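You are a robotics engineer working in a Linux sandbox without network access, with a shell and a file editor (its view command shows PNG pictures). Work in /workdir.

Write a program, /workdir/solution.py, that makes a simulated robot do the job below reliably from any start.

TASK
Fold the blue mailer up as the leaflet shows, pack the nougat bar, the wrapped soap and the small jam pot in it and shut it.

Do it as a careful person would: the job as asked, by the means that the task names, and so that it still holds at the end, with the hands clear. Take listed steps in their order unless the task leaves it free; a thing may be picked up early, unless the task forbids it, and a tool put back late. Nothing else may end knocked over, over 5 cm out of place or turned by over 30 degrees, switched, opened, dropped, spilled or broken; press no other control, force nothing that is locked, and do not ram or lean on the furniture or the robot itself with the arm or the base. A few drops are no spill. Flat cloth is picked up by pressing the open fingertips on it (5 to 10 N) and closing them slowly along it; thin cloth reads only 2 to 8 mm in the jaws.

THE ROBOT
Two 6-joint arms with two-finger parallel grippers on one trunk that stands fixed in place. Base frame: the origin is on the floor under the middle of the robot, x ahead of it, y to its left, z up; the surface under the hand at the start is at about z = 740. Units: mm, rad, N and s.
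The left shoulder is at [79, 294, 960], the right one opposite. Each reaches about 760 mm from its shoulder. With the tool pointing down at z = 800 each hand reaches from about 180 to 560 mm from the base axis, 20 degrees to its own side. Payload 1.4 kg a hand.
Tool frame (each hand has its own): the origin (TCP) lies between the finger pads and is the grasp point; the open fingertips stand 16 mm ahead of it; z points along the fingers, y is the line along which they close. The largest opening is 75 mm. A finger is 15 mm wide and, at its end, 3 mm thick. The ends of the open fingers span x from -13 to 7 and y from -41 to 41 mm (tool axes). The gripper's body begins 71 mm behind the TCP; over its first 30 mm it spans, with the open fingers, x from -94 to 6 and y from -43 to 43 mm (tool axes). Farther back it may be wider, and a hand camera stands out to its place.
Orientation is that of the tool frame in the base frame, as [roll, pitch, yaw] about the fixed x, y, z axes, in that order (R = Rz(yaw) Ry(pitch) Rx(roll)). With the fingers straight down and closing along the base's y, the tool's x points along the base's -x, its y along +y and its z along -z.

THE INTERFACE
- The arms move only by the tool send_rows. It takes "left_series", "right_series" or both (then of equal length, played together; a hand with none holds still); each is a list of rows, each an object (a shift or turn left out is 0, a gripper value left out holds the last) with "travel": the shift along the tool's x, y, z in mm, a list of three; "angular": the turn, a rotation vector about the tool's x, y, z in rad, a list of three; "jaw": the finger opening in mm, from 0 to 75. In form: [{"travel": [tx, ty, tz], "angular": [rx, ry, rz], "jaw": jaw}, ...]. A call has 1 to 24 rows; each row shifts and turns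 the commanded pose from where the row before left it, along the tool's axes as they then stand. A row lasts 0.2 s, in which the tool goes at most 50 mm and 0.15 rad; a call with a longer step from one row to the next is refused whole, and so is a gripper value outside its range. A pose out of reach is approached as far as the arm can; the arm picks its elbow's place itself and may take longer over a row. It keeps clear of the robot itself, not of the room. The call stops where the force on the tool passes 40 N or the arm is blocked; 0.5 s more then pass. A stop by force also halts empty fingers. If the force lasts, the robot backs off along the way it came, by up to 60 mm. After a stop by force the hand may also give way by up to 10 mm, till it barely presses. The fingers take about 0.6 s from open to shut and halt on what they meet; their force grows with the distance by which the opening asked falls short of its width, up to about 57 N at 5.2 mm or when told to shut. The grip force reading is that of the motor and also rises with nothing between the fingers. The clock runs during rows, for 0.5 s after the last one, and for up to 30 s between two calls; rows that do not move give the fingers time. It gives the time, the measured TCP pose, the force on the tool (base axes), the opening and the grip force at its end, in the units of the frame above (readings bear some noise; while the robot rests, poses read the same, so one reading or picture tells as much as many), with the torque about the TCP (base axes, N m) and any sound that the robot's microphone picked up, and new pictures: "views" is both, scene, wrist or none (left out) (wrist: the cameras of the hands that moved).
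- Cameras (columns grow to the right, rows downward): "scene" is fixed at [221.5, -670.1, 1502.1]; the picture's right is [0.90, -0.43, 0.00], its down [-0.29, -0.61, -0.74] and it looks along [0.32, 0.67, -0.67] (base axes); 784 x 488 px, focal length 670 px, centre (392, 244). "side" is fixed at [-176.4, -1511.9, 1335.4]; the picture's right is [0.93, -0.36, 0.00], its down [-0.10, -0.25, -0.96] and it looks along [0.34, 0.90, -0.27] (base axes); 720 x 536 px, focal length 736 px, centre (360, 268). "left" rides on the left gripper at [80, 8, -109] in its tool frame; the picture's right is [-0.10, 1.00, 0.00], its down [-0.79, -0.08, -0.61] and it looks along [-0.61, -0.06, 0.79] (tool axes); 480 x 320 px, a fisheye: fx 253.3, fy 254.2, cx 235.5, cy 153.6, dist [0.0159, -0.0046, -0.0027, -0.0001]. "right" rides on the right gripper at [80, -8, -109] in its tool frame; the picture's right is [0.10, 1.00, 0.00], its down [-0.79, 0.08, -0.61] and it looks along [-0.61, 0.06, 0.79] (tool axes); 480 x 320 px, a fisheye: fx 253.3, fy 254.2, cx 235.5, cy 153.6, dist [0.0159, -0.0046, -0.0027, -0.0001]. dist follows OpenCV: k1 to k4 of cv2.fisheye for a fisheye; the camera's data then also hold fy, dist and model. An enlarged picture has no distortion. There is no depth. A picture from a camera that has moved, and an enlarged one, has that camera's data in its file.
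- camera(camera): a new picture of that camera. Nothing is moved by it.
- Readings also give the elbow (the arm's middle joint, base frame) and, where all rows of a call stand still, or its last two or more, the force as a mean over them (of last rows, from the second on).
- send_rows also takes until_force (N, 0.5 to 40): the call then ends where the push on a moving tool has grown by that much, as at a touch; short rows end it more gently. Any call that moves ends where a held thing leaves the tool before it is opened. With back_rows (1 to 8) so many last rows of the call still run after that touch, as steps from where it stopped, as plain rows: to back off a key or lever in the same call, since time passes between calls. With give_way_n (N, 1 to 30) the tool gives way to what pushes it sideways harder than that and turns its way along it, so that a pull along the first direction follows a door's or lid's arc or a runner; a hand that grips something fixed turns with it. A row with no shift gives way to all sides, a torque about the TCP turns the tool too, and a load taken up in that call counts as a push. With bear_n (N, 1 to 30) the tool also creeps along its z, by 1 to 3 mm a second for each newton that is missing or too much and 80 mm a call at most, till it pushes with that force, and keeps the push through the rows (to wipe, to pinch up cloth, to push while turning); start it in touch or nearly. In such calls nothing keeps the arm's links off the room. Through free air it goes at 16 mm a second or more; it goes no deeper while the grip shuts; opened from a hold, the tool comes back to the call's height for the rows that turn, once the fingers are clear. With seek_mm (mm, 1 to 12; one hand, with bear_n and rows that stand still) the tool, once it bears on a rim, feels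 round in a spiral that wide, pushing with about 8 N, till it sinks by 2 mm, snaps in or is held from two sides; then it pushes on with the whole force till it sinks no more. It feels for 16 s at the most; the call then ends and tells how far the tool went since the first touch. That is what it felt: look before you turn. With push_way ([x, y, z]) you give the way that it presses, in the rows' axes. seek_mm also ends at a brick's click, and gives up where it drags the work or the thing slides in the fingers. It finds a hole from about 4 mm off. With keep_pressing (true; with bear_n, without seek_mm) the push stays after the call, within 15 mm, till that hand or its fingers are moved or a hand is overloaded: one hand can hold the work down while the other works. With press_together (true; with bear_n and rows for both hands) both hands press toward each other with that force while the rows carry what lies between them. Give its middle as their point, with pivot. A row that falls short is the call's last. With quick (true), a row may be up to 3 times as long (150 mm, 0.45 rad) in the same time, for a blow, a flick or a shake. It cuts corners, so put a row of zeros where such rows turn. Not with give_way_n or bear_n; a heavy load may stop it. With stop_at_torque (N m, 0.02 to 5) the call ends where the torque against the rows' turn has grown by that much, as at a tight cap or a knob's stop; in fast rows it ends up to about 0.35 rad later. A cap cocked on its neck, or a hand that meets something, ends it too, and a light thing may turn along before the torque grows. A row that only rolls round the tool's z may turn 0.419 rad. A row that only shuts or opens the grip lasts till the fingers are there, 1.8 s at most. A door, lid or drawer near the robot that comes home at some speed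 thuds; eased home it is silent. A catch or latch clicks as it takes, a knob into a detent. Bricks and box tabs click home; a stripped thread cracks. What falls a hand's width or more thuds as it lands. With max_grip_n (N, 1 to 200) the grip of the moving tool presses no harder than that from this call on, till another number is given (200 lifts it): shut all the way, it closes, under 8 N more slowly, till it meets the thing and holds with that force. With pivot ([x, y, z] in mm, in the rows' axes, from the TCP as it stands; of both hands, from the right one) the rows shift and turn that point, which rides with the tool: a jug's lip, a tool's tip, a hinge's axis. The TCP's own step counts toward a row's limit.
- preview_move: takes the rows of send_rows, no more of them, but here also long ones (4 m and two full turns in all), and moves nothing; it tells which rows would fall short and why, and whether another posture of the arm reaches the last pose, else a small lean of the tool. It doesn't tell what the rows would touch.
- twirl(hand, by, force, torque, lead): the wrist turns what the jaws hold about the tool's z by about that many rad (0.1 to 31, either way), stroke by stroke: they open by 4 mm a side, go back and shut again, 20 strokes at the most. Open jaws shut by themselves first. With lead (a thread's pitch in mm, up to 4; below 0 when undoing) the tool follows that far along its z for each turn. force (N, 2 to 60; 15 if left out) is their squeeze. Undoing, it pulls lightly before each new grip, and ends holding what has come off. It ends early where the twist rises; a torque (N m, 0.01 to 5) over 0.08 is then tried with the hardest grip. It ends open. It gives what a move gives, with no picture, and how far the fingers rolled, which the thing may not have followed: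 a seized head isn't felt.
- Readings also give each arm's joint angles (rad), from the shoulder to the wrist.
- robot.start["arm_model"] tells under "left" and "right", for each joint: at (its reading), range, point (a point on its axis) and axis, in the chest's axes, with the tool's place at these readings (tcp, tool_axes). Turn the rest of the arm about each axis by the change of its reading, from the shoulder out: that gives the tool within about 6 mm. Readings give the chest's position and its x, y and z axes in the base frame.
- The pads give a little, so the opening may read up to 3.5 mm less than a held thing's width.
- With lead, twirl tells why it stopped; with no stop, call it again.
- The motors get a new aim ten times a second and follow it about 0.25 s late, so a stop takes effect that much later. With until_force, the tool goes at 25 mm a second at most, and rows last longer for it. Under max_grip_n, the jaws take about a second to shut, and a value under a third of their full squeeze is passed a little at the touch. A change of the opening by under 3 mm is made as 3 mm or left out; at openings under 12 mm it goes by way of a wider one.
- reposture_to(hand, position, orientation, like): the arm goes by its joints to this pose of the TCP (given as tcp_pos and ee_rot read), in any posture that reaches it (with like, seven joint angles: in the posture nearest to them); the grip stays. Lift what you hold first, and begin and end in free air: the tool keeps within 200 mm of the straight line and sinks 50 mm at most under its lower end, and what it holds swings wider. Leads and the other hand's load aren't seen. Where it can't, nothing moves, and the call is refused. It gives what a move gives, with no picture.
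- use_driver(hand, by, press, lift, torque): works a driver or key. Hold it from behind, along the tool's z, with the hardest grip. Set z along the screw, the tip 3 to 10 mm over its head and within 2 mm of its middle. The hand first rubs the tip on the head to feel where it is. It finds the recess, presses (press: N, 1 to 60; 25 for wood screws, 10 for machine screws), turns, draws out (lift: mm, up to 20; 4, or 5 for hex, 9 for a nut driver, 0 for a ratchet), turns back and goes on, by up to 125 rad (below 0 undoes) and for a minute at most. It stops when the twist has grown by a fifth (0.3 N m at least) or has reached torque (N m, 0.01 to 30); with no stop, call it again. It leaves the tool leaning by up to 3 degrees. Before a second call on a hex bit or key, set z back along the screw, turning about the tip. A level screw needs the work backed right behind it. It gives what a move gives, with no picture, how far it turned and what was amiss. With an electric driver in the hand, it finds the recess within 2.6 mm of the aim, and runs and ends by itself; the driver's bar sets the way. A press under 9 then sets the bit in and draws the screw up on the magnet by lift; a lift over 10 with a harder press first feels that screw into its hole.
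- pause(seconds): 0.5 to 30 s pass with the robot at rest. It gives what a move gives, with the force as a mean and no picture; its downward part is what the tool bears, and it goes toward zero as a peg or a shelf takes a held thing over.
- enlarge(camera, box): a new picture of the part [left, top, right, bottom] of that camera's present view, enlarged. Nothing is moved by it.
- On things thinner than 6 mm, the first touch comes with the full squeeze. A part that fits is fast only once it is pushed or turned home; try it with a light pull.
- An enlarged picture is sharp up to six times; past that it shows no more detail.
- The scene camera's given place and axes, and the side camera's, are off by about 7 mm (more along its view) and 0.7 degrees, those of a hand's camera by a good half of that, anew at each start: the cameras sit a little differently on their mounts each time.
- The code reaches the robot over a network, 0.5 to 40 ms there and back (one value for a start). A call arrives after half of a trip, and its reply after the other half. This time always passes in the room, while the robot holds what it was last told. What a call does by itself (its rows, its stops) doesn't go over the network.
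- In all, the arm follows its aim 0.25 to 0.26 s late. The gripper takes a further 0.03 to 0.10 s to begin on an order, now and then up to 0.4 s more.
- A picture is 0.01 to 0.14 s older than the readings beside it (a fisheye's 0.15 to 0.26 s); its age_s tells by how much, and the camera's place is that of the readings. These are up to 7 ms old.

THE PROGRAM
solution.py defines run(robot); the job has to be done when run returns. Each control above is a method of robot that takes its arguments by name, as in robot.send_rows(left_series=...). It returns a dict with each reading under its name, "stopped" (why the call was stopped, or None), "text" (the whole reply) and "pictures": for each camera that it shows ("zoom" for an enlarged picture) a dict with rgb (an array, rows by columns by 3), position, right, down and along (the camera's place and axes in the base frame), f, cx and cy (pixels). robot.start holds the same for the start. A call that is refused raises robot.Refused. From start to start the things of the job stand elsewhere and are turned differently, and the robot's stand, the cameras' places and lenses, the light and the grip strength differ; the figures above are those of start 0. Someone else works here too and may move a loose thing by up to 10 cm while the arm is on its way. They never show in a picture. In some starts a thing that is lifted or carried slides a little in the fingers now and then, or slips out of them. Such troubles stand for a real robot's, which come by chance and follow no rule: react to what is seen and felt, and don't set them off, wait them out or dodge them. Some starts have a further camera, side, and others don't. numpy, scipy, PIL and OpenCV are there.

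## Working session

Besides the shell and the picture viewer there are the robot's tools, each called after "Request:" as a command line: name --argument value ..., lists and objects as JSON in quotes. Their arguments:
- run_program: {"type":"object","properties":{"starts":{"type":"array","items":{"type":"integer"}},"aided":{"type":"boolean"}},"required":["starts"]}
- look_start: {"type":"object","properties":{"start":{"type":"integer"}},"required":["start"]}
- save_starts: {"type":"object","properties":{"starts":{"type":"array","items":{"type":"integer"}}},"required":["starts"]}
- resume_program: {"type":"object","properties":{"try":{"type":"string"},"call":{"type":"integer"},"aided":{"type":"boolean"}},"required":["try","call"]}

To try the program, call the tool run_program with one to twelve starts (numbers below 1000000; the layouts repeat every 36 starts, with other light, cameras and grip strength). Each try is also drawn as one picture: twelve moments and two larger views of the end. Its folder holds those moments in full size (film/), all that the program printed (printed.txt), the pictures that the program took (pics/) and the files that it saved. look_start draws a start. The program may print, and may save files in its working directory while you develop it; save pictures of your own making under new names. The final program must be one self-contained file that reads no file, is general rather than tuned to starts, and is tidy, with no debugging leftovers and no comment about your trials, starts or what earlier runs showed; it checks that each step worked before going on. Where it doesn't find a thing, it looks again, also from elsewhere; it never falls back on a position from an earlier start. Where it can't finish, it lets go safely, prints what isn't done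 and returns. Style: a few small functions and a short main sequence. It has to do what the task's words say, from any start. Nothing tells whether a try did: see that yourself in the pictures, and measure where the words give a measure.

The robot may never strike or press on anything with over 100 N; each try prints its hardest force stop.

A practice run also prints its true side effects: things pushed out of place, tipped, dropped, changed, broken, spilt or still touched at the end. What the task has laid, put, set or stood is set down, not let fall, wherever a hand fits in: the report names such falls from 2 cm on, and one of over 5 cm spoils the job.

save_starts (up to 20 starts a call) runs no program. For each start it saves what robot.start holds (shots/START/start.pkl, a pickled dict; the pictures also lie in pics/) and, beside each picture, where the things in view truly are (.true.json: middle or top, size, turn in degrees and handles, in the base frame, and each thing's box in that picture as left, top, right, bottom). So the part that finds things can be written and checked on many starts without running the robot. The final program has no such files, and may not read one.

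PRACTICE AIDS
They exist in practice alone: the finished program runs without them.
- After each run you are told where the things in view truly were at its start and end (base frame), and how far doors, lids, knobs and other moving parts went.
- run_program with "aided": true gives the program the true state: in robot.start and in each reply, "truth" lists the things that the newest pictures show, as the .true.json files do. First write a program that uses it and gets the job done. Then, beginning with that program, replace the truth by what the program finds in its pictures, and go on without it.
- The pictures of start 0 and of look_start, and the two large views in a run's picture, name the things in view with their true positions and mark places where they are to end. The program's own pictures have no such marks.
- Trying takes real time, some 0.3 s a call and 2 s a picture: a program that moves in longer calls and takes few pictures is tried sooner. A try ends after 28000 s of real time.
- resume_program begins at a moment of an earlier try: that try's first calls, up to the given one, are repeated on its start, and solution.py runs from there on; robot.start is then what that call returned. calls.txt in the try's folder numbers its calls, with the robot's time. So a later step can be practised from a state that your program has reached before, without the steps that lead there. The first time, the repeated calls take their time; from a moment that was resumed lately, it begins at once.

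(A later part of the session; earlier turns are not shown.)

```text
truly, parts that move: blue mailer front wall turns from 90 (shut) to 0 (open) degrees: 0 at the start, 0 to 138.1 on the way, 89.1 at the end; blue mailer right front ear turns from 90 (shut) to 0 (open) degrees: -0 at the start, -2.6 to 172 on the way, 89.5 at the end; blue mailer right outer wall turns from 90 (shut) to 0 (open) degrees: -0 at the start, -1.2 to 90.4 on the way, 89.6 at the end; blue mailer left front ear turns from 90 (shut) to 0 (open) degrees: -0 at the start, -2.5 to 163.7 on the way, 89.5 at the end; blue mailer right wall top turns from 90 (shut) to 0 (open) degrees: 0 at the start, 0 to 99.3 on the way, 81.7 at the end; blue mailer right inner wall turns from 90 (shut) to 0 (open) degrees: 0 at the start, 0 to 102.3 on the way, 97.5 at the end; blue mailer left outer wall turns from 90 (shut) to 0 (open) degrees: -0 at the start, -5.3 to 90.5 on the way, 89.6 at the end; blue mailer right back ear turns from 90 (shut) to 0 (open) degrees: 0 at the start, -1.3 to 172 on the way, 89.5 at the end
The mailer is folded, packed and shut.

start 269: the program ran to its end; ended at 528 s after 334 calls; force stops 0; side effects: none; picture: runs/090_start269/film.png
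truly, at the start (base frame, mm): blue mailer middle [449.0, -270.0, 741.0], turned -117.0 degrees; nougat bar middle [525.0, 37.0, 748.0], turned 130.0 degrees; blue mailer inside top [452.0, -271.0, 743.0], turned -117.0 degrees; wrapped soap middle [680.0, -16.0, 750.0], turned 54.0 degrees; small jam pot middle [420.0, 53.0, 755.0], turned 148.0 degrees; blue mailer front wall middle [371.0, -230.0, 741.0], turned to 0.0 degrees (shut 90.0, open 0.0); blue mailer right front ear middle [320.0, -333.0, 741.0], turned to -0.0 degrees (shut 90.0, open 0.0); blue mailer left front ear middle [425.0, -128.0, 741.0], turned to -0.0 degrees (shut 90.0, open 0.0); blue mailer right outer wall middle [392.0, -380.0, 741.0], turned to -0.0 degrees (shut 90.0, open 0.0); blue mailer right wall top middle [376.0, -410.0, 741.0], turned to 0.0 degrees (shut 90.0, open 0.0); blue mailer left outer wall middle [505.0, -159.0, 741.0], turned to -0.0 degrees (shut 90.0, open 0.0); blue mailer right inner wall middle [361.0, -440.0, 741.0], turned to 0.0 degrees (shut 90.0, open 0.0); blue mailer back wall middle [526.0, -309.0, 741.0], turned to -0.0 degrees (shut 90.0, open 0.0); blue mailer left wall top middle [521.0, -129.0, 741.0], turned to 0.0 degrees (shut 90.0, open 0.0); blue mailer right back ear middle [472.0, -411.0, 741.0], turned to 0.0 degrees (shut 90.0, open 0.0); blue mailer left inner wall middle [536.0, -100.0, 741.0], turned to 0.0 degrees (shut 90.0, open 0.0)
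truly, at the end (base frame, mm): blue mailer middle [399.0, -87.0, 741.0], turned -90.0 degrees; blue mailer right wall top middle [400.0, -177.0, 803.0], turned to 81.8 degrees (shut 90.0, open 0.0); blue mailer right outer wall middle [400.0, -180.0, 772.0], turned to 89.6 degrees (shut 90.0, open 0.0); blue mailer right inner wall middle [400.0, -173.0, 773.0], turned to 97.5 degrees (shut 90.0, open 0.0); blue mailer right lid wing middle [400.0, -168.0, 778.0], turned to 91.4 degrees (shut 90.0, open 0.0); blue mailer front wall middle [342.0, -87.0, 772.0], turned to 89.1 degrees (shut 90.0, open 0.0); blue mailer lid middle [399.0, -87.0, 800.0], turned to 91.1 degrees (shut 90.0, open 0.0); blue mailer tuck flap middle [345.0, -87.0, 771.0], turned to 88.5 degrees (shut 90.0, open 0.0); blue mailer back wall middle [455.0, -86.0, 772.0], turned to 91.3 degrees (shut 90.0, open 0.0); blue mailer left wall top middle [399.0, 4.0, 803.0], turned to 79.6 degrees (shut 90.0, open 0.0); blue mailer left lid wing middle [399.0, -10.0, 778.0], turned to 103.3 degrees (shut 90.0, open 0.0)
truly, parts that move: blue mailer front wall turns from 90 (shut) to 0 (open) degrees: 0 at the start, 0 to 138.2 on the way, 89.1 at the end; blue mailer right front ear turns from 90 (shut) to 0 (open) degrees: -0 at the start, -2.8 to 172 on the way, 89.5 at the end; blue mailer left front ear turns from 90 (shut) to 0 (open) degrees: -0 at the start, -2.8 to 164.7 on the way, 89.5 at the end; blue mailer right outer wall turns from 90 (shut) to 0 (open) degrees: -0 at the start, -1.2 to 90.4 on the way, 89.6 at the end; blue mailer right wall top turns from 90 (shut) to 0 (open) degrees: 0 at the start, 0 to 99.4 on the way, 81.8 at the end; blue mailer left outer wall turns from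 90 (shut) to 0 (open) degrees: -0 at the start, -5.4 to 90.5 on the way, 89.6 at the end; blue mailer right inner wall turns from 90 (shut) to 0 (open) degrees: 0 at the start, 0 to 108.2 on the way, 97.5 at the end; blue mailer back wall turns from 90 (shut) to 0 (open) degrees: -0 at the start, -3.5 to 92.1 on the way, 91.3 at the end
The mailer is folded, packed and shut.

start 270: the program ran to its end; ended at 512 s after 326 calls; force stops 1, the hardest at 40 N; side effects: none; picture: runs/090_start270/film.png
truly, at the start (base frame, mm): blue mailer middle [336.0, -187.0, 741.0], turned -70.0 degrees; nougat bar middle [547.0, 151.0, 748.0], turned 19.0 degrees; blue mailer inside top [340.0, -186.0, 743.0], turned -70.0 degrees; wrapped soap middle [360.0, 107.0, 750.0], turned 169.0 degrees; small jam pot middle [275.0, 160.0, 755.0], turned -59.0 degrees; blue mailer back wall middle [418.0, -157.0, 741.0], turned to -0.0 degrees (shut 90.0, open 0.0); blue mailer left inner wall middle [270.0, -8.0, 741.0], turned to 0.0 degrees (shut 90.0, open 0.0); blue mailer front wall middle [255.0, -217.0, 741.0], turned to 0.0 degrees (shut 90.0, open 0.0); blue mailer left outer wall middle [293.0, -71.0, 741.0], turned to -0.0 degrees (shut 90.0, open 0.0); blue mailer left back ear middle [377.0, -50.0, 741.0], turned to 0.0 degrees (shut 90.0, open 0.0); blue mailer left wall top middle [282.0, -39.0, 741.0], turned to 0.0 degrees (shut 90.0, open 0.0); blue mailer right outer wall middle [379.0, -303.0, 741.0], turned to -0.0 degrees (shut 90.0, open 0.0); blue mailer right back ear middle [456.0, -265.0, 741.0], turned to 0.0 degrees (shut 90.0, open 0.0); blue mailer lid middle [498.0, -128.0, 741.0], turned to -0.0 degrees (shut 90.0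, open 0.0); blue mailer left front ear middle [216.0, -109.0, 741.0], turned to -0.0 degrees (shut 90.0, open 0.0); blue mailer right front ear middle [295.0, -324.0, 741.0], turned to -0.0 degrees (shut 90.0, open 0.0)
truly, at the end (base frame, mm): blue mailer middle [390.0, -88.0, 741.0], turned -90.0 degrees; blue mailer right wall top middle [389.0, -178.0, 803.0], turned to 81.6 degrees (shut 90.0, open 0.0); blue mailer right outer wall middle [389.0, -181.0, 772.0], turned to 89.6 degrees (shut 90.0, open 0.0); blue mailer right lid wing middle [389.0, -169.0, 781.0], turned to 91.2 degrees (shut 90.0, open 0.0); blue mailer right inner wall middle [390.0, -174.0, 774.0], turned to 97.6 degrees (shut 90.0, open 0.0); blue mailer lid middle [390.0, -88.0, 803.0], turned to 88.2 degrees (shut 90.0, open 0.0); blue mailer tuck flap middle [336.0, -88.0, 776.0], turned to 91.4 degrees (shut 90.0, open 0.0); blue mailer front wall middle [333.0, -88.0, 772.0], turned to 89.1 degrees (shut 90.0, open 0.0); blue mailer back wall middle [445.0, -88.0, 772.0], turned to 91.3 degrees (shut 90.0, open 0.0); blue mailer left wall top middle [390.0, 2.0, 803.0], turned to 80.3 degrees (shut 90.0, open 0.0); blue mailer left lid wing middle [389.0, -11.0, 781.0], turned to 103.3 degrees (shut 90.0, open 0.0); blue mailer left outer wall middle [390.0, 6.0, 772.0], turned to 89.6 degrees (shut 90.0, open 0.0)
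truly, parts that move: blue mailer back wall turns from 90 (shut) to 0 (open) degrees: -0 at the start, -1.2 to 92.4 on the way, 91.3 at the end; blue mailer left inner wall turns from 90 (shut) to 0 (open) degrees: 0 at the start, 0 to 124.3 on the way, 98.9 at the end; blue mailer front wall turns from 90 (shut) to 0 (open) degrees: 0 at the start, 0 to 138 on the way, 89.1 at the end; blue mailer left outer wall turns from 90 (shut) to 0 (open) degrees: -0 at the start, -3.8 to 90.5 on the way, 89.6 at the end; blue mailer left back ear turns from 90 (shut) to 0 (open) degrees: 0 at the start, -0.8 to 171.9 on the way, 89.5 at the end; blue mailer left wall top turns from 90 (shut) to 0 (open) degrees: 0 at the start, -0.4 to 80.5 on the way, 80.3 at the end; blue mailer right outer wall turns from 90 (shut) to 0 (open) degrees: -0 at the start, -1.1 to 90.4 on the way, 89.6 at the end; blue mailer right back ear turns from 90 (shut) to 0 (open) degrees: 0 at the start, -1.3 to 172 on the way, 89.5 at the end
The mailer is folded, packed and shut.

start 271: the program ran to its end; ended at 564 s after 365 calls; force stops 2, the hardest at 40 N; side effects: none; picture: runs/090_start271/film.png
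truly, at the start (base frame, mm): blue mailer middle [381.0, -303.0, 741.0], turned -71.0 degrees; nougat bar middle [452.0, -13.0, 748.0], turned -91.0 degrees; blue mailer inside top [385.0, -301.0, 743.0], turned -71.0 degrees; wrapped soap middle [354.0, 19.0, 750.0], turned -147.0 degrees; small jam pot middle [553.0, 20.0, 755.0], turned 0.0 degrees; blue mailer left front ear middle [262.0, -222.0, 741.0], turned to -0.0 degrees (shut 90.0, open 0.0); blue mailer front wall middle [299.0, -331.0, 741.0], turned to 0.0 degrees (shut 90.0, open 0.0); blue mailer left outer wall middle [340.0, -186.0, 741.0], turned to -0.0 degrees (shut 90.0, open 0.0); blue mailer left wall top middle [329.0, -154.0, 741.0], turned to 0.0 degrees (shut 90.0, open 0.0); blue mailer left inner wall middle [318.0, -122.0, 741.0], turned to 0.0 degrees (shut 90.0, open 0.0); blue mailer left back ear middle [424.0, -166.0, 741.0], turned to 0.0 degrees (shut 90.0, open 0.0); blue mailer back wall middle [463.0, -274.0, 741.0], turned to -0.0 degrees (shut 90.0, open 0.0); blue mailer right front ear middle [338.0, -439.0, 741.0], turned to -0.0 degrees (shut 90.0, open 0.0); blue mailer right outer wall middle [422.0, -420.0, 741.0], turned to -0.0 degrees (shut 90.0, open 0.0); blue mailer left lid wing middle [510.0, -147.0, 741.0], turned to 0.0 degrees (shut 90.0, open 0.0); blue mailer right back ear middle [500.0, -383.0, 741.0], turned to 0.0 degrees (shut 90.0, open 0.0)
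truly, at the end (base frame, mm): blue mailer middle [394.0, -87.0, 741.0], turned -89.0 degrees; blue mailer right wall top middle [395.0, -177.0, 803.0], turned to 81.4 degrees (shut 90.0, open 0.0); blue mailer right outer wall middle [395.0, -180.0, 772.0], turned to 89.6 degrees (shut 90.0, open 0.0); blue mailer right inner wall middle [395.0, -173.0, 774.0], turned to 97.8 degrees (shut 90.0, open 0.0); blue mailer right lid wing middle [395.0, -167.0, 779.0], turned to 93.8 degrees (shut 90.0, open 0.0); blue mailer lid middle [394.0, -87.0, 801.0], turned to 89.8 degrees (shut 90.0, open 0.0); blue mailer tuck flap middle [340.0, -88.0, 773.0], turned to 89.8 degrees (shut 90.0, open 0.0); blue mailer front wall middle [337.0, -88.0, 772.0], turned to 89.1 degrees (shut 90.0, open 0.0); blue mailer back wall middle [450.0, -86.0, 772.0], turned to 91.3 degrees (shut 90.0, open 0.0); blue mailer left wall top middle [392.0, 3.0, 803.0], turned to 80.9 degrees (shut 90.0, open 0.0); blue mailer left lid wing middle [392.0, -10.0, 780.0], turned to 103.3 degrees (shut 90.0, open 0.0); blue mailer left outer wall middle [392.0, 7.0, 772.0], turned to 89.6 degrees (shut 90.0, open 0.0)
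truly, parts that move: blue mailer left front ear turns from 90 (shut) to 0 (open) degrees: -0 at the start, -2.3 to 166.4 on the way, 89.5 at the end; blue mailer front wall turns from 90 (shut) to 0 (open) degrees: 0 at the start, 0 to 137.8 on the way, 89.1 at the end; blue mailer left outer wall turns from 90 (shut) to 0 (open) degrees: -0 at the start, -4.6 to 90.5 on the way, 89.6 at the end; blue mailer left wall top turns from 90 (shut) to 0 (open) degrees: 0 at the start, -1.1 to 81 on the way, 80.9 at the end; blue mailer left inner wall turns from 90 (shut) to 0 (open) degrees: 0 at the start, -0.6 to 124.7 on the way, 98.4 at the end; blue mailer left back ear turns from 90 (shut) to 0 (open) degrees: 0 at the start, -0.6 to 172 on the way, 89.5 at the end; blue mailer back wall turns from 90 (shut) to 0 (open) degrees: -0 at the start, -1.3 to 91.8 on the way, 91.3 at the end; blue mailer right front ear turns from 90 (shut) to 0 (open) degrees: -0 at the start, -2.3 to 172 on the way, 89.5 at the end
The mailer is folded, packed and shut.

start 274: the program ran to its end; ended at 492 s after 311 calls; force stops 0; side effects: none; picture: runs/090_start274/film.png
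truly, at the start (base frame, mm): blue mailer middle [390.0, -164.0, 741.0], turned -57.0 degrees; nougat bar middle [546.0, 125.0, 748.0], turned 122.0 degrees; blue mailer inside top [393.0, -162.0, 743.0], turned -57.0 degrees; wrapped soap middle [418.0, 125.0, 750.0], turned 22.0 degrees; small jam pot middle [300.0, 171.0, 755.0], turned -115.0 degrees; blue mailer front wall middle [317.0, -211.0, 741.0], turned to 0.0 degrees (shut 90.0, open 0.0); blue mailer left front ear middle [256.0, -113.0, 741.0], turned to -0.0 degrees (shut 90.0, open 0.0); blue mailer left outer wall middle [323.0, -60.0, 741.0], turned to -0.0 degrees (shut 90.0, open 0.0); blue mailer back wall middle [463.0, -117.0, 741.0], turned to -0.0 degrees (shut 90.0, open 0.0); blue mailer left inner wall middle [287.0, -3.0, 741.0], turned to 0.0 degrees (shut 90.0, open 0.0); blue mailer right front ear middle [379.0, -307.0, 741.0], turned to -0.0 degrees (shut 90.0, open 0.0); blue mailer right outer wall middle [457.0, -269.0, 741.0], turned to -0.0 degrees (shut 90.0, open 0.0); blue mailer left wall top middle [305.0, -31.0, 741.0], turned to 0.0 degrees (shut 90.0, open 0.0); blue mailer left back ear middle [400.0, -21.0, 741.0], turned to 0.0 degrees (shut 90.0, open 0.0); blue mailer right wall top middle [475.0, -297.0, 741.0], turned to 0.0 degrees (shut 90.0, open 0.0); blue mailer right back ear middle [524.0, -215.0, 741.0], turned to 0.0 degrees (shut 90.0, open 0.0)
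truly, at the end (base frame, mm): blue mailer middle [390.0, -90.0, 741.0], turned -90.0 degrees; blue mailer right wall top middle [390.0, -180.0, 803.0], turned to 81.9 degrees (shut 90.0, open 0.0); blue mailer right outer wall middle [390.0, -184.0, 772.0], turned to 89.6 degrees (shut 90.0, open 0.0); blue mailer right inner wall middle [390.0, -177.0, 773.0], turned to 97.3 degrees (shut 90.0, open 0.0); blue mailer right lid wing middle [390.0, -171.0, 778.0], turned to 94.1 degrees (shut 90.0, open 0.0); blue mailer lid middle [390.0, -90.0, 800.0], turned to 91.0 degrees (shut 90.0, open 0.0); blue mailer front wall middle [333.0, -90.0, 772.0], turned to 89.1 degrees (shut 90.0, open 0.0); blue mailer tuck flap middle [336.0, -90.0, 771.0], turned to 88.6 degrees (shut 90.0, open 0.0); blue mailer back wall middle [446.0, -90.0, 772.0], turned to 91.3 degrees (shut 90.0, open 0.0); blue mailer left wall top middle [390.0, 0.0, 803.0], turned to 79.8 degrees (shut 90.0, open 0.0); blue mailer left lid wing middle [391.0, -13.0, 778.0], turned to 103.3 degrees (shut 90.0, open 0.0); blue mailer left outer wall middle [390.0, 3.0, 772.0], turned to 89.6 degrees (shut 90.0, open 0.0); blue mailer left inner wall middle [390.0, -4.0, 774.0], turned to 99.4 degrees (shut 90.0, open 0.0)
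truly, parts that move: blue mailer front wall turns from 90 (shut) to 0 (open) degrees: 0 at the start, 0 to 138.3 on the way, 89.1 at the end; blue mailer left front ear turns from 90 (shut) to 0 (open) degrees: -0 at the start, -2.9 to 166.7 on the way, 89.5 at the end; blue mailer left outer wall turns from 90 (shut) to 0 (open) degrees: -0 at the start, -4.4 to 90.5 on the way, 89.6 at the end; blue mailer back wall turns from 90 (shut) to 0 (open) degrees: -0 at the start, -0.8 to 92.4 on the way, 91.3 at the end; blue mailer left inner wall turns from 90 (shut) to 0 (open) degrees: 0 at the start, -0.2 to 124.5 on the way, 99.4 at the end; blue mailer right front ear turns from 90 (shut) to 0 (open) degrees: -0 at the start, -3 to 172 on the way, 89.5 at the end; blue mailer right outer wall turns from 90 (shut) to 0 (open) degrees: -0 at the start, -1.4 to 90.4 on the way, 89.6 at the end; blue mailer left wall top turns from 90 (shut) to 0 (open) degrees: 0 at the start, -0.6 to 80.7 on the way, 79.8 at the end
The mailer is folded, packed and shut.

start 278: the program ran to its end; ended at 571 s after 363 calls; force stops 0; side effects: none; picture: runs/090_start278/film.png
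truly, at the start (base frame, mm): blue mailer middle [363.0, -164.0, 741.0], turned -90.0 degrees; nougat bar middle [685.0, 119.0, 748.0], turned 179.0 degrees; blue mailer inside top [367.0, -164.0, 743.0], turned -90.0 degrees; wrapped soap middle [355.0, 151.0, 750.0], turned -17.0 degrees; small jam pot middle [492.0, 150.0, 755.0], turned -62.0 degrees; blue mailer left front ear middle [277.0, -50.0, 741.0], turned to -0.0 degrees (shut 90.0, open 0.0); blue mailer front wall middle [276.0, -165.0, 741.0], turned to 0.0 degrees (shut 90.0, open 0.0); blue mailer left outer wall middle [363.0, -40.0, 741.0], turned to -0.0 degrees (shut 90.0, open 0.0); blue mailer left wall top middle [363.0, -7.0, 741.0], turned to 0.0 degrees (shut 90.0, open 0.0); blue mailer left inner wall middle [363.0, 27.0, 741.0], turned to 0.0 degrees (shut 90.0, open 0.0); blue mailer left back ear middle [449.0, -50.0, 741.0], turned to 0.0 degrees (shut 90.0, open 0.0); blue mailer back wall middle [450.0, -164.0, 741.0], turned to -0.0 degrees (shut 90.0, open 0.0); blue mailer right front ear middle [278.0, -279.0, 741.0], turned to -0.0 degrees (shut 90.0, open 0.0); blue mailer right outer wall middle [363.0, -288.0, 741.0], turned to -0.0 degrees (shut 90.0, open 0.0); blue mailer right back ear middle [449.0, -279.0, 741.0], turned to 0.0 degrees (shut 90.0, open 0.0); blue mailer right wall top middle [363.0, -322.0, 741.0], turned to 0.0 degrees (shut 90.0, open 0.0)
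truly, at the end (base frame, mm): blue mailer right wall top middle [393.0, -175.0, 803.0], turned to 81.5 degrees (shut 90.0, open 0.0); blue mailer right outer wall middle [393.0, -178.0, 772.0], turned to 89.6 degrees (shut 90.0, open 0.0); blue mailer right lid wing middle [392.0, -166.0, 782.0], turned to 92.1 degrees (shut 90.0, open 0.0); blue mailer right inner wall middle [393.0, -171.0, 774.0], turned to 97.7 degrees (shut 90.0, open 0.0); blue mailer tuck flap middle [337.0, -86.0, 778.0], turned to 92.4 degrees (shut 90.0, open 0.0); blue mailer lid middle [391.0, -85.0, 804.0], turned to 87.2 degrees (shut 90.0, open 0.0); blue mailer front wall middle [334.0, -86.0, 772.0], turned to 89.2 degrees (shut 90.0, open 0.0); blue mailer back wall middle [447.0, -84.0, 772.0], turned to 91.3 degrees (shut 90.0, open 0.0); blue mailer left wall top middle [389.0, 5.0, 803.0], turned to 81.2 degrees (shut 90.0, open 0.0); blue mailer left lid wing middle [388.0, -8.0, 782.0], turned to 103.3 degrees (shut 90.0, open 0.0); blue mailer left outer wall middle [389.0, 9.0, 772.0], turned to 89.6 degrees (shut 90.0, open 0.0)
truly, parts that move: blue mailer left front ear turns from 90 (shut) to 0 (open) degrees: -0 at the start, -2.7 to 165 on the way, 89.5 at the end; blue mailer front wall turns from 90 (shut) to 0 (open) degrees: 0 at the start, 0 to 138.1 on the way, 89.2 at the end; blue mailer left outer wall turns from 90 (shut) to 0 (open) degrees: -0 at the start, -5.2 to 90.5 on the way, 89.6 at the end; blue mailer left wall top turns from 90 (shut) to 0 (open) degrees: 0 at the start, -1.1 to 81.3 on the way, 81.2 at the end; blue mailer left inner wall turns from 90 (shut) to 0 (open) degrees: 0 at the start, -0.6 to 124.2 on the way, 98.1 at the end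; blue mailer left back ear turns from 90 (shut) to 0 (open) degrees: 0 at the start, -0.3 to 172 on the way, 89.5 at the end; blue mailer back wall turns from 90 (shut) to 0 (open) degrees: -0 at the start, -1.5 to 91.3 on the way, 91.3 at the end; blue mailer right front ear turns from 90 (shut) to 0 (open) degrees: -0 at the start, -2.8 to 172 on the way, 89.5 at the end
The mailer is folded, packed and shut.

start 281: the program ran to its end; ended at 583 s after 368 calls; force stops 0; side effects: none; picture: runs/090_start281/film.png
truly, at the start (base frame, mm): blue mailer middle [480.0, -230.0, 741.0], turned -83.0 degrees; nougat bar middle [700.0, 3.0, 748.0], turned -179.0 degrees; blue mailer inside top [484.0, -230.0, 743.0], turned -83.0 degrees; wrapped soap middle [390.0, 33.0, 750.0], turned -30.0 degrees; small jam pot middle [517.0, 113.0, 755.0], turned 152.0 degrees; blue mailer front wall middle [394.0, -241.0, 741.0], turned to 0.0 degrees (shut 90.0, open 0.0); blue mailer right front ear middle [409.0, -355.0, 741.0], turned to -0.0 degrees (shut 90.0, open 0.0); blue mailer right outer wall middle [495.0, -353.0, 741.0], turned to -0.0 degrees (shut 90.0, open 0.0); blue mailer left front ear middle [381.0, -127.0, 741.0], turned to -0.0 degrees (shut 90.0, open 0.0); blue mailer right wall top middle [499.0, -387.0, 741.0], turned to 0.0 degrees (shut 90.0, open 0.0); blue mailer right inner wall middle [503.0, -420.0, 741.0], turned to 0.0 degrees (shut 90.0, open 0.0); blue mailer left outer wall middle [465.0, -107.0, 741.0], turned to -0.0 degrees (shut 90.0, open 0.0); blue mailer back wall middle [566.0, -220.0, 741.0], turned to -0.0 degrees (shut 90.0, open 0.0); blue mailer right back ear middle [579.0, -334.0, 741.0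], turned to 0.0 degrees (shut 90.0, open 0.0); blue mailer left wall top middle [460.0, -73.0, 741.0], turned to 0.0 degrees (shut 90.0, open 0.0); blue mailer left back ear middle [551.0, -106.0, 741.0], turned to 0.0 degrees (shut 90.0, open 0.0)
truly, at the end (base frame, mm): blue mailer middle [401.0, -86.0, 741.0], turned -88.0 degrees; blue mailer right wall top middle [404.0, -176.0, 803.0], turned to 80.7 degrees (shut 90.0, open 0.0); blue mailer right outer wall middle [404.0, -179.0, 772.0], turned to 89.6 degrees (shut 90.0, open 0.0); blue mailer right inner wall middle [404.0, -172.0, 774.0], turned to 98.5 degrees (shut 90.0, open 0.0); blue mailer right lid wing middle [404.0, -167.0, 779.0], turned to 92.1 degrees (shut 90.0, open 0.0); blue mailer tuck flap middle [347.0, -88.0, 774.0], turned to 90.2 degrees (shut 90.0, open 0.0); blue mailer front wall middle [344.0, -88.0, 772.0], turned to 89.1 degrees (shut 90.0, open 0.0); blue mailer lid middle [401.0, -86.0, 802.0], turned to 89.4 degrees (shut 90.0, open 0.0); blue mailer back wall middle [457.0, -84.0, 772.0], turned to 91.3 degrees (shut 90.0, open 0.0); blue mailer left wall top middle [398.0, 4.0, 803.0], turned to 79.8 degrees (shut 90.0, open 0.0); blue mailer left lid wing middle [398.0, -9.0, 780.0], turned to 103.3 degrees (shut 90.0, open 0.0)
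truly, parts that move: blue mailer front wall turns from 90 (shut) to 0 (open) degrees: 0 at the start, 0 to 137.8 on the way, 89.1 at the end; blue mailer right front ear turns from 90 (shut) to 0 (open) degrees: -0 at the start, -2.4 to 172 on the way, 89.5 at the end; blue mailer right outer wall turns from 90 (shut) to 0 (open) degrees: -0 at the start, -1.2 to 90.4 on the way, 89.6 at the end; blue mailer left front ear turns from 90 (shut) to 0 (open) degrees: -0 at the start, -2.4 to 166.2 on the way, 89.5 at the end; blue mailer right wall top turns from 90 (shut) to 0 (open) degrees: 0 at the start, -0.1 to 97.6 on the way, 80.7 at the end; blue mailer right inner wall turns from 90 (shut) to 0 (open) degrees: 0 at the start, -0.2 to 108.3 on the way, 98.5 at the end; blue mailer left outer wall turns from 90 (shut) to 0 (open) degrees: -0 at the start, -4 to 90.5 on the way, 89.6 at the end; blue mailer back wall turns from 90 (shut) to 0 (open) degrees: -0 at the start, -2.5 to 91.3 on the way, 91.3 at the end
The mailer is folded, packed and shut.

start 282: the program ran to its end; ended at 510 s after 328 calls; force stops 0; side effects: none; picture: runs/090_start282/film.png
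truly, at the start (base frame, mm): blue mailer middle [416.0, -180.0, 741.0], turned -72.0 degrees; nougat bar middle [581.0, 104.0, 748.0], turned -57.0 degrees; blue mailer inside top [420.0, -179.0, 743.0], turned -72.0 degrees; wrapped soap middle [493.0, 86.0, 750.0], turned -165.0 degrees; small jam pot middle [389.0, 103.0, 755.0], turned 106.0 degrees; blue mailer front wall middle [334.0, -206.0, 741.0], turned to 0.0 degrees (shut 90.0, open 0.0); blue mailer left front ear middle [300.0, -97.0, 741.0], turned to -0.0 degrees (shut 90.0, open 0.0); blue mailer left outer wall middle [379.0, -62.0, 741.0], turned to -0.0 degrees (shut 90.0, open 0.0); blue mailer left wall top middle [369.0, -30.0, 741.0], turned to 0.0 degrees (shut 90.0, open 0.0); blue mailer right front ear middle [370.0, -316.0, 741.0], turned to -0.0 degrees (shut 90.0, open 0.0); blue mailer left inner wall middle [358.0, 2.0, 741.0], turned to 0.0 degrees (shut 90.0, open 0.0); blue mailer left back ear middle [463.0, -45.0, 741.0], turned to 0.0 degrees (shut 90.0, open 0.0); blue mailer back wall middle [500.0, -154.0, 741.0], turned to -0.0 degrees (shut 90.0, open 0.0); blue mailer right outer wall middle [454.0, -298.0, 741.0], turned to -0.0 degrees (shut 90.0, open 0.0); blue mailer right wall top middle [464.0, -330.0, 741.0], turned to 0.0 degrees (shut 90.0, open 0.0); blue mailer right back ear middle [533.0, -264.0, 741.0], turned to 0.0 degrees (shut 90.0, open 0.0)
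truly, at the end (base frame, mm): blue mailer middle [386.0, -86.0, 741.0], turned -90.0 degrees; blue mailer right wall top middle [387.0, -176.0, 803.0], turned to 81.7 degrees (shut 90.0, open 0.0); blue mailer right outer wall middle [387.0, -180.0, 772.0], turned to 89.6 degrees (shut 90.0, open 0.0); blue mailer right inner wall middle [387.0, -173.0, 773.0], turned to 97.6 degrees (shut 90.0, open 0.0); blue mailer right lid wing middle [387.0, -167.0, 779.0], turned to 91.8 degrees (shut 90.0, open 0.0); blue mailer lid middle [387.0, -86.0, 801.0], turned to 89.9 degrees (shut 90.0, open 0.0); blue mailer tuck flap middle [332.0, -87.0, 773.0], turned to 89.7 degrees (shut 90.0, open 0.0); blue mailer front wall middle [329.0, -87.0, 772.0], turned to 89.1 degrees (shut 90.0, open 0.0); blue mailer back wall middle [442.0, -86.0, 772.0], turned to 91.3 degrees (shut 90.0, open 0.0); blue mailer left wall top middle [386.0, 4.0, 803.0], turned to 79.2 degrees (shut 90.0, open 0.0); blue mailer left lid wing middle [386.0, -9.0, 779.0], turned to 103.3 degrees (shut 90.0, open 0.0); blue mailer left outer wall middle [386.0, 7.0, 772.0], turned to 89.6 degrees (shut 90.0, open 0.0)
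truly, parts that move: blue mailer front wall turns from 90 (shut) to 0 (open) degrees: 0 at the start, 0 to 137.3 on the way, 89.1 at the end; blue mailer left front ear turns from 90 (shut) to 0 (open) degrees: -0 at the start, -2 to 164.6 on the way, 89.5 at the end; blue mailer left outer wall turns from 90 (shut) to 0 (open) degrees: -0 at the start, -5.6 to 90.5 on the way, 89.6 at the end; blue mailer left wall top turns from 90 (shut) to 0 (open) degrees: 0 at the start, -1.3 to 79.9 on the way, 79.2 at the end; blue mailer right front ear turns from 90 (shut) to 0 (open) degrees: -0 at the start, -2 to 172 on the way, 89.5 at the end; blue mailer left inner wall turns from 90 (shut) to 0 (open) degrees: 0 at the start, -0.7 to 124.3 on the way, 100 at the end; blue mailer left back ear turns from 90 (shut) to 0 (open) degrees: 0 at the start, -0.2 to 171.1 on the way, 89.5 at the end; blue mailer back wall turns from 90 (shut) to 0 (open) degrees: -0 at the start, -1.8 to 92.4 on the way, 91.3 at the end
The mailer is folded, packed and shut.

start 284: the program ran to its end; ended at 523 s after 331 calls; force stops 0; side effects: none; picture: runs/090_start284/film.png
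truly, at the start (base frame, mm): blue mailer middle [352.0, -162.0, 741.0], turned -102.0 degrees; nougat bar middle [567.0, 146.0, 748.0], turned -50.0 degrees; blue mailer inside top [356.0, -163.0, 743.0], turned -102.0 degrees; wrapped soap middle [366.0, 173.0, 750.0], turned -132.0 degrees; small jam pot middle [274.0, 244.0, 755.0], turned 48.0 degrees; blue mailer front wall middle [267.0, -143.0, 741.0], turned to 0.0 degrees (shut 90.0, open 0.0); blue mailer left front ear middle [293.0, -31.0, 741.0], turned to -0.0 degrees (shut 90.0, open 0.0); blue mailer right front ear middle [243.0, -256.0, 741.0], turned to -0.0 degrees (shut 90.0, open 0.0); blue mailer left outer wall middle [379.0, -41.0, 741.0], turned to -0.0 degrees (shut 90.0, open 0.0); blue mailer right outer wall middle [325.0, -283.0, 741.0], turned to -0.0 degrees (shut 90.0, open 0.0); blue mailer back wall middle [437.0, -181.0, 741.0], turned to -0.0 degrees (shut 90.0, open 0.0); blue mailer left wall top middle [386.0, -8.0, 741.0], turned to 0.0 degrees (shut 90.0, open 0.0); blue mailer right wall top middle [318.0, -316.0, 741.0], turned to 0.0 degrees (shut 90.0, open 0.0); blue mailer left back ear middle [460.0, -68.0, 741.0], turned to 0.0 degrees (shut 90.0, open 0.0); blue mailer right back ear middle [411.0, -293.0, 741.0], turned to 0.0 degrees (shut 90.0, open 0.0); blue mailer left inner wall middle [393.0, 25.0, 741.0], turned to 0.0 degrees (shut 90.0, open 0.0)
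truly, at the end (base frame, mm): blue mailer middle [403.0, -87.0, 741.0], turned -89.0 degrees; blue mailer right wall top middle [405.0, -177.0, 803.0], turned to 81.0 degrees (shut 90.0, open 0.0); blue mailer right outer wall middle [405.0, -180.0, 772.0], turned to 89.6 degrees (shut 90.0, open 0.0); blue mailer right lid wing middle [404.0, -169.0, 781.0], turned to 90.8 degrees (shut 90.0, open 0.0); blue mailer right inner wall middle [405.0, -173.0, 774.0], turned to 98.3 degrees (shut 90.0, open 0.0); blue mailer lid middle [404.0, -87.0, 803.0], turned to 88.1 degrees (shut 90.0, open 0.0); blue mailer tuck flap middle [349.0, -88.0, 777.0], turned to 91.5 degrees (shut 90.0, open 0.0); blue mailer front wall middle [346.0, -88.0, 772.0], turned to 89.1 degrees (shut 90.0, open 0.0); blue mailer back wall middle [459.0, -86.0, 772.0], turned to 91.3 degrees (shut 90.0, open 0.0); blue mailer left wall top middle [402.0, 3.0, 803.0], turned to 80.7 degrees (shut 90.0, open 0.0); blue mailer left lid wing middle [402.0, -10.0, 781.0], turned to 103.3 degrees (shut 90.0, open 0.0); blue mailer left outer wall middle [402.0, 7.0, 772.0], turned to 89.6 degrees (shut 90.0, open 0.0)
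truly, parts that move: blue mailer front wall turns from 90 (shut) to 0 (open) degrees: 0 at the start, 0 to 138.6 on the way, 89.1 at the end; blue mailer left front ear turns from 90 (shut) to 0 (open) degrees: -0 at the start, -3.1 to 165.2 on the way, 89.5 at the end; blue mailer right front ear turns from 90 (shut) to 0 (open) degrees: -0 at the start, -3.2 to 172 on the way, 89.5 at the end; blue mailer left outer wall turns from 90 (shut) to 0 (open) degrees: -0 at the start, -3 to 90.5 on the way, 89.6 at the end; blue mailer right outer wall turns from 90 (shut) to 0 (open) degrees: -0 at the start, -1.6 to 90.4 on the way, 89.6 at the end; blue mailer back wall turns from 90 (shut) to 0 (open) degrees: -0 at the start, -0.7 to 92.4 on the way, 91.3 at the end; blue mailer left wall top turns from 90 (shut) to 0 (open) degrees: 0 at the start, -0.2 to 80.8 on the way, 80.7 at the end; blue mailer right wall top turns from 90 (shut) to 0 (open) degrees: 0 at the start, 0 to 94.8 on the way, 81 at the end
The mailer is folded, packed and shut.

start 285: the program ran to its end; ended at 532 s after 338 calls; force stops 0; side effects: none; picture: runs/090_start285/film.png
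truly, at the start (base frame, mm): blue mailer middle [352.0, -233.0, 741.0], turned -112.0 degrees; nougat bar middle [465.0, 32.0, 748.0], turned 20.0 degrees; blue mailer inside top [356.0, -235.0, 743.0], turned -112.0 degrees; wrapped soap middle [586.0, 8.0, 750.0], turned 45.0 degrees; small jam pot middle [321.0, 22.0, 755.0], turned 31.0 degrees; blue mailer front wall middle [272.0, -201.0, 741.0], turned to 0.0 degrees (shut 90.0, open 0.0); blue mailer left outer wall middle [398.0, -118.0, 741.0], turned to -0.0 degrees (shut 90.0, open 0.0); blue mailer left front ear middle [315.0, -95.0, 741.0], turned to -0.0 degrees (shut 90.0, open 0.0); blue mailer back wall middle [433.0, -265.0, 741.0], turned to -0.0 degrees (shut 90.0, open 0.0); blue mailer left wall top middle [411.0, -86.0, 741.0], turned to 0.0 degrees (shut 90.0, open 0.0); blue mailer right front ear middle [230.0, -308.0, 741.0], turned to -0.0 degrees (shut 90.0, open 0.0); blue mailer right outer wall middle [307.0, -348.0, 741.0], turned to -0.0 degrees (shut 90.0, open 0.0); blue mailer left back ear middle [475.0, -158.0, 741.0], turned to 0.0 degrees (shut 90.0, open 0.0); blue mailer right back ear middle [390.0, -371.0, 741.0], turned to 0.0 degrees (shut 90.0, open 0.0); blue mailer left inner wall middle [423.0, -55.0, 741.0], turned to 0.0 degrees (shut 90.0, open 0.0); blue mailer right wall top middle [294.0, -380.0, 741.0], turned to 0.0 degrees (shut 90.0, open 0.0)
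truly, at the end (base frame, mm): blue mailer middle [387.0, -87.0, 741.0], turned -90.0 degrees; blue mailer right wall top middle [387.0, -178.0, 803.0], turned to 81.9 degrees (shut 90.0, open 0.0); blue mailer right outer wall middle [387.0, -181.0, 772.0], turned to 89.6 degrees (shut 90.0, open 0.0); blue mailer right lid wing middle [386.0, -169.0, 780.0], turned to 92.2 degrees (shut 90.0, open 0.0); blue mailer right inner wall middle [387.0, -174.0, 773.0], turned to 97.3 degrees (shut 90.0, open 0.0); blue mailer lid middle [387.0, -87.0, 802.0], turned to 88.9 degrees (shut 90.0, open 0.0); blue mailer tuck flap middle [333.0, -87.0, 775.0], turned to 90.7 degrees (shut 90.0, open 0.0); blue mailer front wall middle [330.0, -87.0, 772.0], turned to 89.1 degrees (shut 90.0, open 0.0); blue mailer back wall middle [443.0, -88.0, 772.0], turned to 91.3 degrees (shut 90.0, open 0.0); blue mailer left wall top middle [387.0, 3.0, 803.0], turned to 80.6 degrees (shut 90.0, open 0.0); blue mailer left lid wing middle [387.0, -11.0, 780.0], turned to 103.3 degrees (shut 90.0, open 0.0); blue mailer left outer wall middle [387.0, 6.0, 772.0], turned to 89.6 degrees (shut 90.0, open 0.0)
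truly, parts that move: blue mailer front wall turns from 90 (shut) to 0 (open) degrees: 0 at the start, 0 to 137.8 on the way, 89.1 at the end; blue mailer left outer wall turns from 90 (shut) to 0 (open) degrees: -0 at the start, -3.6 to 90.5 on the way, 89.6 at the end; blue mailer left front ear turns from 90 (shut) to 0 (open) degrees: -0 at the start, -2.2 to 164.1 on the way, 89.5 at the end; blue mailer back wall turns from 90 (shut) to 0 (open) degrees: -0 at the start, -0 to 92.1 on the way, 91.3 at the end; blue mailer left wall top turns from 90 (shut) to 0 (open) degrees: 0 at the start, 0 to 80.9 on the way, 80.6 at the end; blue mailer right front ear turns from 90 (shut) to 0 (open) degrees: -0 at the start, -2.3 to 172 on the way, 89.5 at the end; blue mailer right outer wall turns from 90 (shut) to 0 (open) degrees: -0 at the start, -1.1 to 90.4 on the way, 89.6 at the end; blue mailer left back ear turns from 90 (shut) to 0 (open) degrees: 0 at the start, -1.4 to 172 on the way, 89.5 at the end
The mailer is folded, packed and shut.
```

```bash
cd /workdir; for d in runs/090_*; do echo $d; grep -E "FAIL|CRASH|END|passed its limit|out of reach|left the tool" $d/log.txt|cut -c1-200; done
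```

```text
runs/090_start266
   TEXT 89 right hand out of reach, approached as far as the arm can: row 3 (row 3: the arm would meet the robot's body; short by 6.0 mm and 0.0 rad)
   TEXT 148 stopped in row 6 (left hand): the held thing left the tool; the commanded pose is now the measured one
   TEXT 151 stopped in row 6 (left hand): the held thing left the tool; the commanded pose is now the measured one
   TEXT 152 stopped in row 1 (left hand): the held thing left the tool; the commanded pose is now the measured one
   TEXT 223 stopped in row 6 (right hand): the held thing left the tool; the commanded pose is now the measured one
   TEXT 264 stopped in row 4 (left hand): the held thing left the tool; the commanded pose is now the measured one
END bar[399,-83,11]y179t0 soap[404,-38,13]y-3t0 pot[391,-132,18]y-65t0
runs/090_start267
   TEXT 197 stopped in row 6 (right hand): the held thing left the tool; the commanded pose is now the measured one
END bar[386,-94,11]y180t0 soap[386,-51,13]y0t0 pot[376,-138,18]y-54t0
runs/090_start268
   TEXT 146 stopped in row 6 (left hand): the held thing left the tool; the commanded pose is now the measured one
   TEXT 200 stopped in row 6 (right hand): the held thing left the tool; the commanded pose is now the measured one
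END bar[403,-88,11]y1t0 soap[403,-43,13]y-178t0 pot[394,-137,18]y44t0
runs/090_start269
   TEXT 197 stopped in row 6 (right hand): the held thing left the tool; the commanded pose is now the measured one
   TEXT 198 stopped in row 1 (right hand): the held thing left the tool; the commanded pose is now the measured one
END bar[404,-87,11]y-180t0 soap[400,-41,13]y1t0 pot[394,-133,18]y-180t0
runs/090_start270
   TEXT 75 stopped in row 9 (right hand): the force on the tool passed its limit at 40 N (the readings are from after the stop); the commanded pose is now the me
   TEXT 91 right hand out of reach, approached as far as the arm can: row 2 (row 2: the arm would meet the robot's body; short by 11.0 mm and 0.105 rad)
   TEXT 202 stopped in row 6 (right hand): the held thing left the tool; the commanded pose is now the measured one
END bar[392,-85,11]y-1t0 soap[393,-41,13]y179t0 pot[382,-133,18]y3t0
runs/090_start271
   TEXT 81 stopped in row 3 (right hand): the force on the tool passed its limit at 40 N (the readings are from after the stop); the commanded pose is now the me
   TEXT 110 stopped in row 10 (right hand): the force on the tool passed its limit at 40 N (the readings are from after the stop); the commanded pose is now the m
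   TEXT 226 stopped in row 6 (right hand): the held thing left the tool; the commanded pose is now the measured one
END bar[397,-85,11]y1t0 soap[399,-41,13]y-178t0 pot[388,-130,18]y29t0
runs/090_start274
   TEXT 197 stopped in row 6 (right hand): the held thing left the tool; the commanded pose is now the measured one
END bar[392,-87,11]y180t0 soap[392,-43,13]y-3t0 pot[385,-138,18]y-58t0
runs/090_start278
   TEXT 206 stopped in row 6 (right hand): the held thing left the tool; the commanded pose is now the measured one
   TEXT 293 stopped in row 4 (left hand): the held thing left the tool; the commanded pose is now the measured one
END bar[394,-86,11]y-180t0 soap[396,-40,13]y0t0 pot[384,-134,18]y-42t0
runs/090_start281
   TEXT 164 stopped in row 6 (left hand): the held thing left the tool; the commanded pose is now the measured one
   TEXT 209 stopped in row 6 (right hand): the held thing left the tool; the commanded pose is now the measured one
   TEXT 254 stopped in row 1 (left hand): the held thing left the tool; the commanded pose is now the measured one
END bar[406,-85,11]y-179t0 soap[407,-39,13]y4t0 pot[398,-131,18]y170t0
runs/090_start282
   TEXT 207 stopped in row 6 (right hand): the held thing left the tool; the commanded pose is now the measured one
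END bar[389,-86,11]y0t0 soap[393,-39,13]y178t0 pot[384,-134,18]y135t0
runs/090_start284
   TEXT 206 stopped in row 6 (right hand): the held thing left the tool; the commanded pose is now the measured one
END bar[407,-85,11]y0t0 soap[409,-40,13]y179t0 pot[394,-134,18]y122t0
runs/090_start285
   TEXT 146 stopped in row 6 (left hand): the held thing left the tool; the commanded pose is now the measured one
   TEXT 200 stopped in row 6 (right hand): the held thing left the tool; the commanded pose is now the measured one
END bar[389,-88,11]y0t0 soap[391,-44,13]y179t0 pot[383,-134,18]y77t0
```

```bash
cd /workdir; sed -n '/SAVED fold_tuck/,$p' runs/090_start266/log.txt | cut -c1-190; for d in runs/090_* runs/086_*; do echo -n "$d "; grep "check_lid n=" $d/log.txt | cut -c1-120; done
```

```text
SAVED fold_tuck at call 339
340 r 526 fold_tuck to 94,-20,214 e -1,-0,1 F -2,-1,1 w 46.1 g0 | llw=172 lwt=81 liw=98 bw=90 fw=89 [394,-85,0] y1 t0
341 r 528 fold_tuck to 52,-20,211 e -3,-0,-3 F 9,0,2 w 45.8 g0 | llw=172 tf=34 lwt=81 liw=98 bw=91 fw=89 [391,-85,0] y-1 t0
342 r 529 fold_tuck to 40,-20,191 e -4,-0,-5 F -2,-2,3 w 45.8 g0 | llw=172 tf=71 lwt=81 liw=98 bw=91 fw=89 [391,-85,0] y-1 t0
343 r 530 fold_tuck to 45,-20,167 e -6,-1,-5 F -6,-4,2 w 46.1 g0 | llw=172 tf=104 lwt=81 liw=98 bw=91 rwt=82 [391,-85,0] y-1 t0
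344 r 532 fold_tuck to 42,-20,157 e -3,-1,-0 F 4,2,7 w 31.4 g0 | llw=172 tf=116 lwt=81 liw=98 bw=90 rwt=82 [392,-86,0] y0 t0
345 l 534 leave_wing to 46,157,166 e -1,2,-1 F 0,-2,-4 w 58.2 g0 | tf=116 llw=118 rwt=82 lwt=81 bw=90 riw=98 [392,-86,0] y0 t0
SAVED lower_lid at call 345
346 r 536 lower_lid to -6,-20,112 e -6,-1,-0 F -0,0,7 w 42.6 g2 | tf=115 l=41 rwt=82 llw=104 fw=89 riw=98 bw=91 [392,-86,0] y0 t0
347 r 538 lower_lid to -22,-20,81 e -5,-1,-5 F 2,1,3 w 42.6 g3 | tf=114 l=70 fw=89 rwt=82 riw=98 llw=103 bw=91 [395,-86,0] y0 t0
348 r 540 lower_lid to -43,-20,59 e 5,-1,7 F -5,1,25 w 69.4 g0 | tf=99 l=78 fw=89 rwt=82 riw=98 llw=104 bw=91 [395,-86,0] y0 t0
349 r 543 check_lid to 0,-150,135 e -1,1,2 F -3,-0,-1 w 69.4 g0 | rwt=82 riw=98 lwt=81 llw=103 liw=98 [395,-86,0] y0 t0
  LOOK 21 r check_lid n=132/265 d [-0.  1.  2. -1. -0. -0.] box 393,-86,2.3 l=82.4(?) | 395,-86,0] y0 t0
END bar[399,-83,11]y179t0 soap[404,-38,13]y-3t0 pot[391,-132,18]y-65t0
   SNAP 22 rwt=82 riw=98 lwt=81 llw=103 liw=98 [395,-86,0] y0 t0
   SNAP 23 rwt=82 riw=98 lwt=81 llw=103 liw=98 l=78 tf=99 bw=91 fw=89 [395,-86,0] y0 t0
356 l 547 let_go to 48,195,217 e 0,2,-1 F -4,-2,-1 w 74.9 g0 | rwt=82 riw=98 l=78 tf=99 lwt=81 bw=91 fw=89 llw=103 liw=98 [395,-86,0] y0 t0
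357 r 548 let_go to -1,-157,215 e -1,-0,-0 F -1,-0,-2 w 74.6 g0 | rwt=82 lwt=81 riw=98 llw=103 l=78 liw=98 tf=99 bw=91 fw=89 [395,-86,0] y0 t0
358 l 549 let_go to 49,225,217 e 1,1,-1 F -5,-2,-1 w 74.9 g0 | rwt=82 riw=98 lwt=81 l=78 llw=103 tf=99 liw=98 bw=91 fw=89 [395,-86,0] y0 t0
359 l 554 let_go to -84,490,208 e 1,-0,0 F 5,2,2 w 74.9 g0 | rwt=82 riw=98 l=78 tf=99 bw=91 fw=89 llw=103 lwt=81 liw=98 [395,-86,0] y0 t0
360 r 554 let_go to -2,-187,215 e 0,0,1 F 2,1,0 w 74.6 g0 | rwt=82 riw=98 l=78 tf=99 bw=91 fw=89 llw=103 lwt=81 liw=98 [395,-86,0] y0 t0
361 r 558 let_go to -116,-310,210 e 0,0,0 F 0,-0,-0 w 74.6 g0 | rwt=82 riw=98 tf=99 l=78 fw=89 bw=91 llw=103 lwt=81 [395,-86,0] y0 t0
runs/090_start266   LOOK 21 r check_lid n=132/265 d [-0.  1.  2. -1. -0. -0.] box 393,-86,2.3 l=82.4(?) | 395,-86,0] y0 t0
runs/090_start267   LOOK 19 r check_lid n=145/260 d [-0. -0.  4.  1. -2. -0.] box 390,-85,2.1 l=87.2(?) | 383,-95,0] y0 t0
runs/090_start268   LOOK 19 r check_lid n=150/261 d [-1.  0.  0.  3.  6. -2.] box 395,-84,2.3 l=86.8(?) | 400,-88,0] y1 t0
runs/090_start269   LOOK 19 r check_lid n=109/269 d [-2.  0.  4.  3.  2. -2.] box 402,-84,1.2 l=88.7(?) | 399,-87,0] y0 t0
runs/090_start270   LOOK 19 r check_lid n=137/262 d [-1. -0.  0. -1.  1. -1.] box 386,-86,1.4 l=87.9(?) | 390,-88,0] y0 t0
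runs/090_start271   LOOK 22 r check_lid n=156/283 d [-0. -0.  1.  2. -0. -0.] box 390,-86,1.5 l=86.4(?) | 394,-87,0] y1 t0
runs/090_start274   LOOK 19 r check_lid n=134/262 d [-1.  1.  4.  1. -1. -1.] box 387,-84,1.4 l=87.5(?) | 390,-90,0] y0 t0
runs/090_start278   LOOK 20 r check_lid n=138/255 d [-0. -0.  5.  4.  1. -2.] box 394,-87,2.3 l=86.0(?) | 391,-85,0] y1 t0
runs/090_start281   LOOK 20 r check_lid n=130/267 d [-1.  1.  5. -1.  0. -1.] box 405,-85,3.5 l=88.9(?) | 401,-86,0] y2 t0
runs/090_start282   LOOK 20 r check_lid n=160/264 d [-1. -0.  4.  1. -1. -0.] box 392,-84,1.5 l=86.9(?) | 386,-86,0] y0 t0
runs/090_start284   LOOK 20 r check_lid n=128/266 d [-1.  0.  5. -0.  2. -2.] box 392,-87,2.8 l=88.9(?) | 403,-87,0] y1 t0
runs/090_start285   LOOK 19 r check_lid n=136/266 d [-1.  0.  1.  3.  1. -1.] box 391,-83,1.7 l=88.0(?) | 387,-87,0] y0 t0
runs/086_start216   LOOK 19 r check_lid n=139/281 d [-0. -0.  3.  1. -1. -0.] box 394,-87,0.6 l=86.2(?) | 388,-90,0] y0 t0
runs/086_start217   LOOK 19 r check_lid n=153/289 d [-1.  0.  2. -1. -1. -0.] box 389,-85,0.0 l=87.4(?) | 389,-87,0] y-1 t0
runs/086_start220   LOOK 21 r check_lid n=142/270 d [-3.  1.  5. -2. -1. -2.] box 384,-84,0.6 l=89.5(?) | 388,-87,0] y-1 t0
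runs/086_start221   LOOK 25 r check_lid n=151/288 d [ 0. -0. -0. -1. -8. -1.] box 389,-83,-0.2 l=86.5(90.3) | 407,-79,0] y-1 t0
runs/086_start222   LOOK 20 r check_lid n=141/259 d [ 0. -0.  1.  3. -4. -0.] box 397,-86,1.5 l=87.2(?) | 390,-88,0] y0 t0
runs/086_start223   LOOK 21 r check_lid n=149/264 d [-1.  0.  5.  4.  2. -2.] box 413,-85,2.7 l=87.2(?) | 404,-75,0] y3 t0
runs/086_start224   LOOK 19 r check_lid n=166/287 d [-1.  0.  2.  1.  2. -0.] box 390,-85,1.2 l=86.2(?) | 401,-83,0] y1 t0
runs/086_start226   LOOK 21 r check_lid n=138/254 d [-0.  0.  3.  8.  1. -0.] box 417,-87,0.2 l=87.4(?) | 404,-84,0] y-1 t0
runs/086_start227 runs/086_start228   LOOK 21 r check_lid n=133/262 d [-1.  0.  5.  1.  0. -1.] box 387,-85,2.2 l=87.7(?) | 393,-84,0] y0 t0
runs/086_start229   LOOK 20 r check_lid n=144/265 d [-1.  0.  4.  4. -4. -1.] box 391,-87,1.4 l=88.0(?) | 391,-88,0] y-1 t0
runs/086_start251   LOOK 19 r check_lid n=133/267 d [-1. -0.  6. -0. -4. -0.] box 389,-85,2.2 l=88.7(?) | 398,-85,0] y0 t0
```

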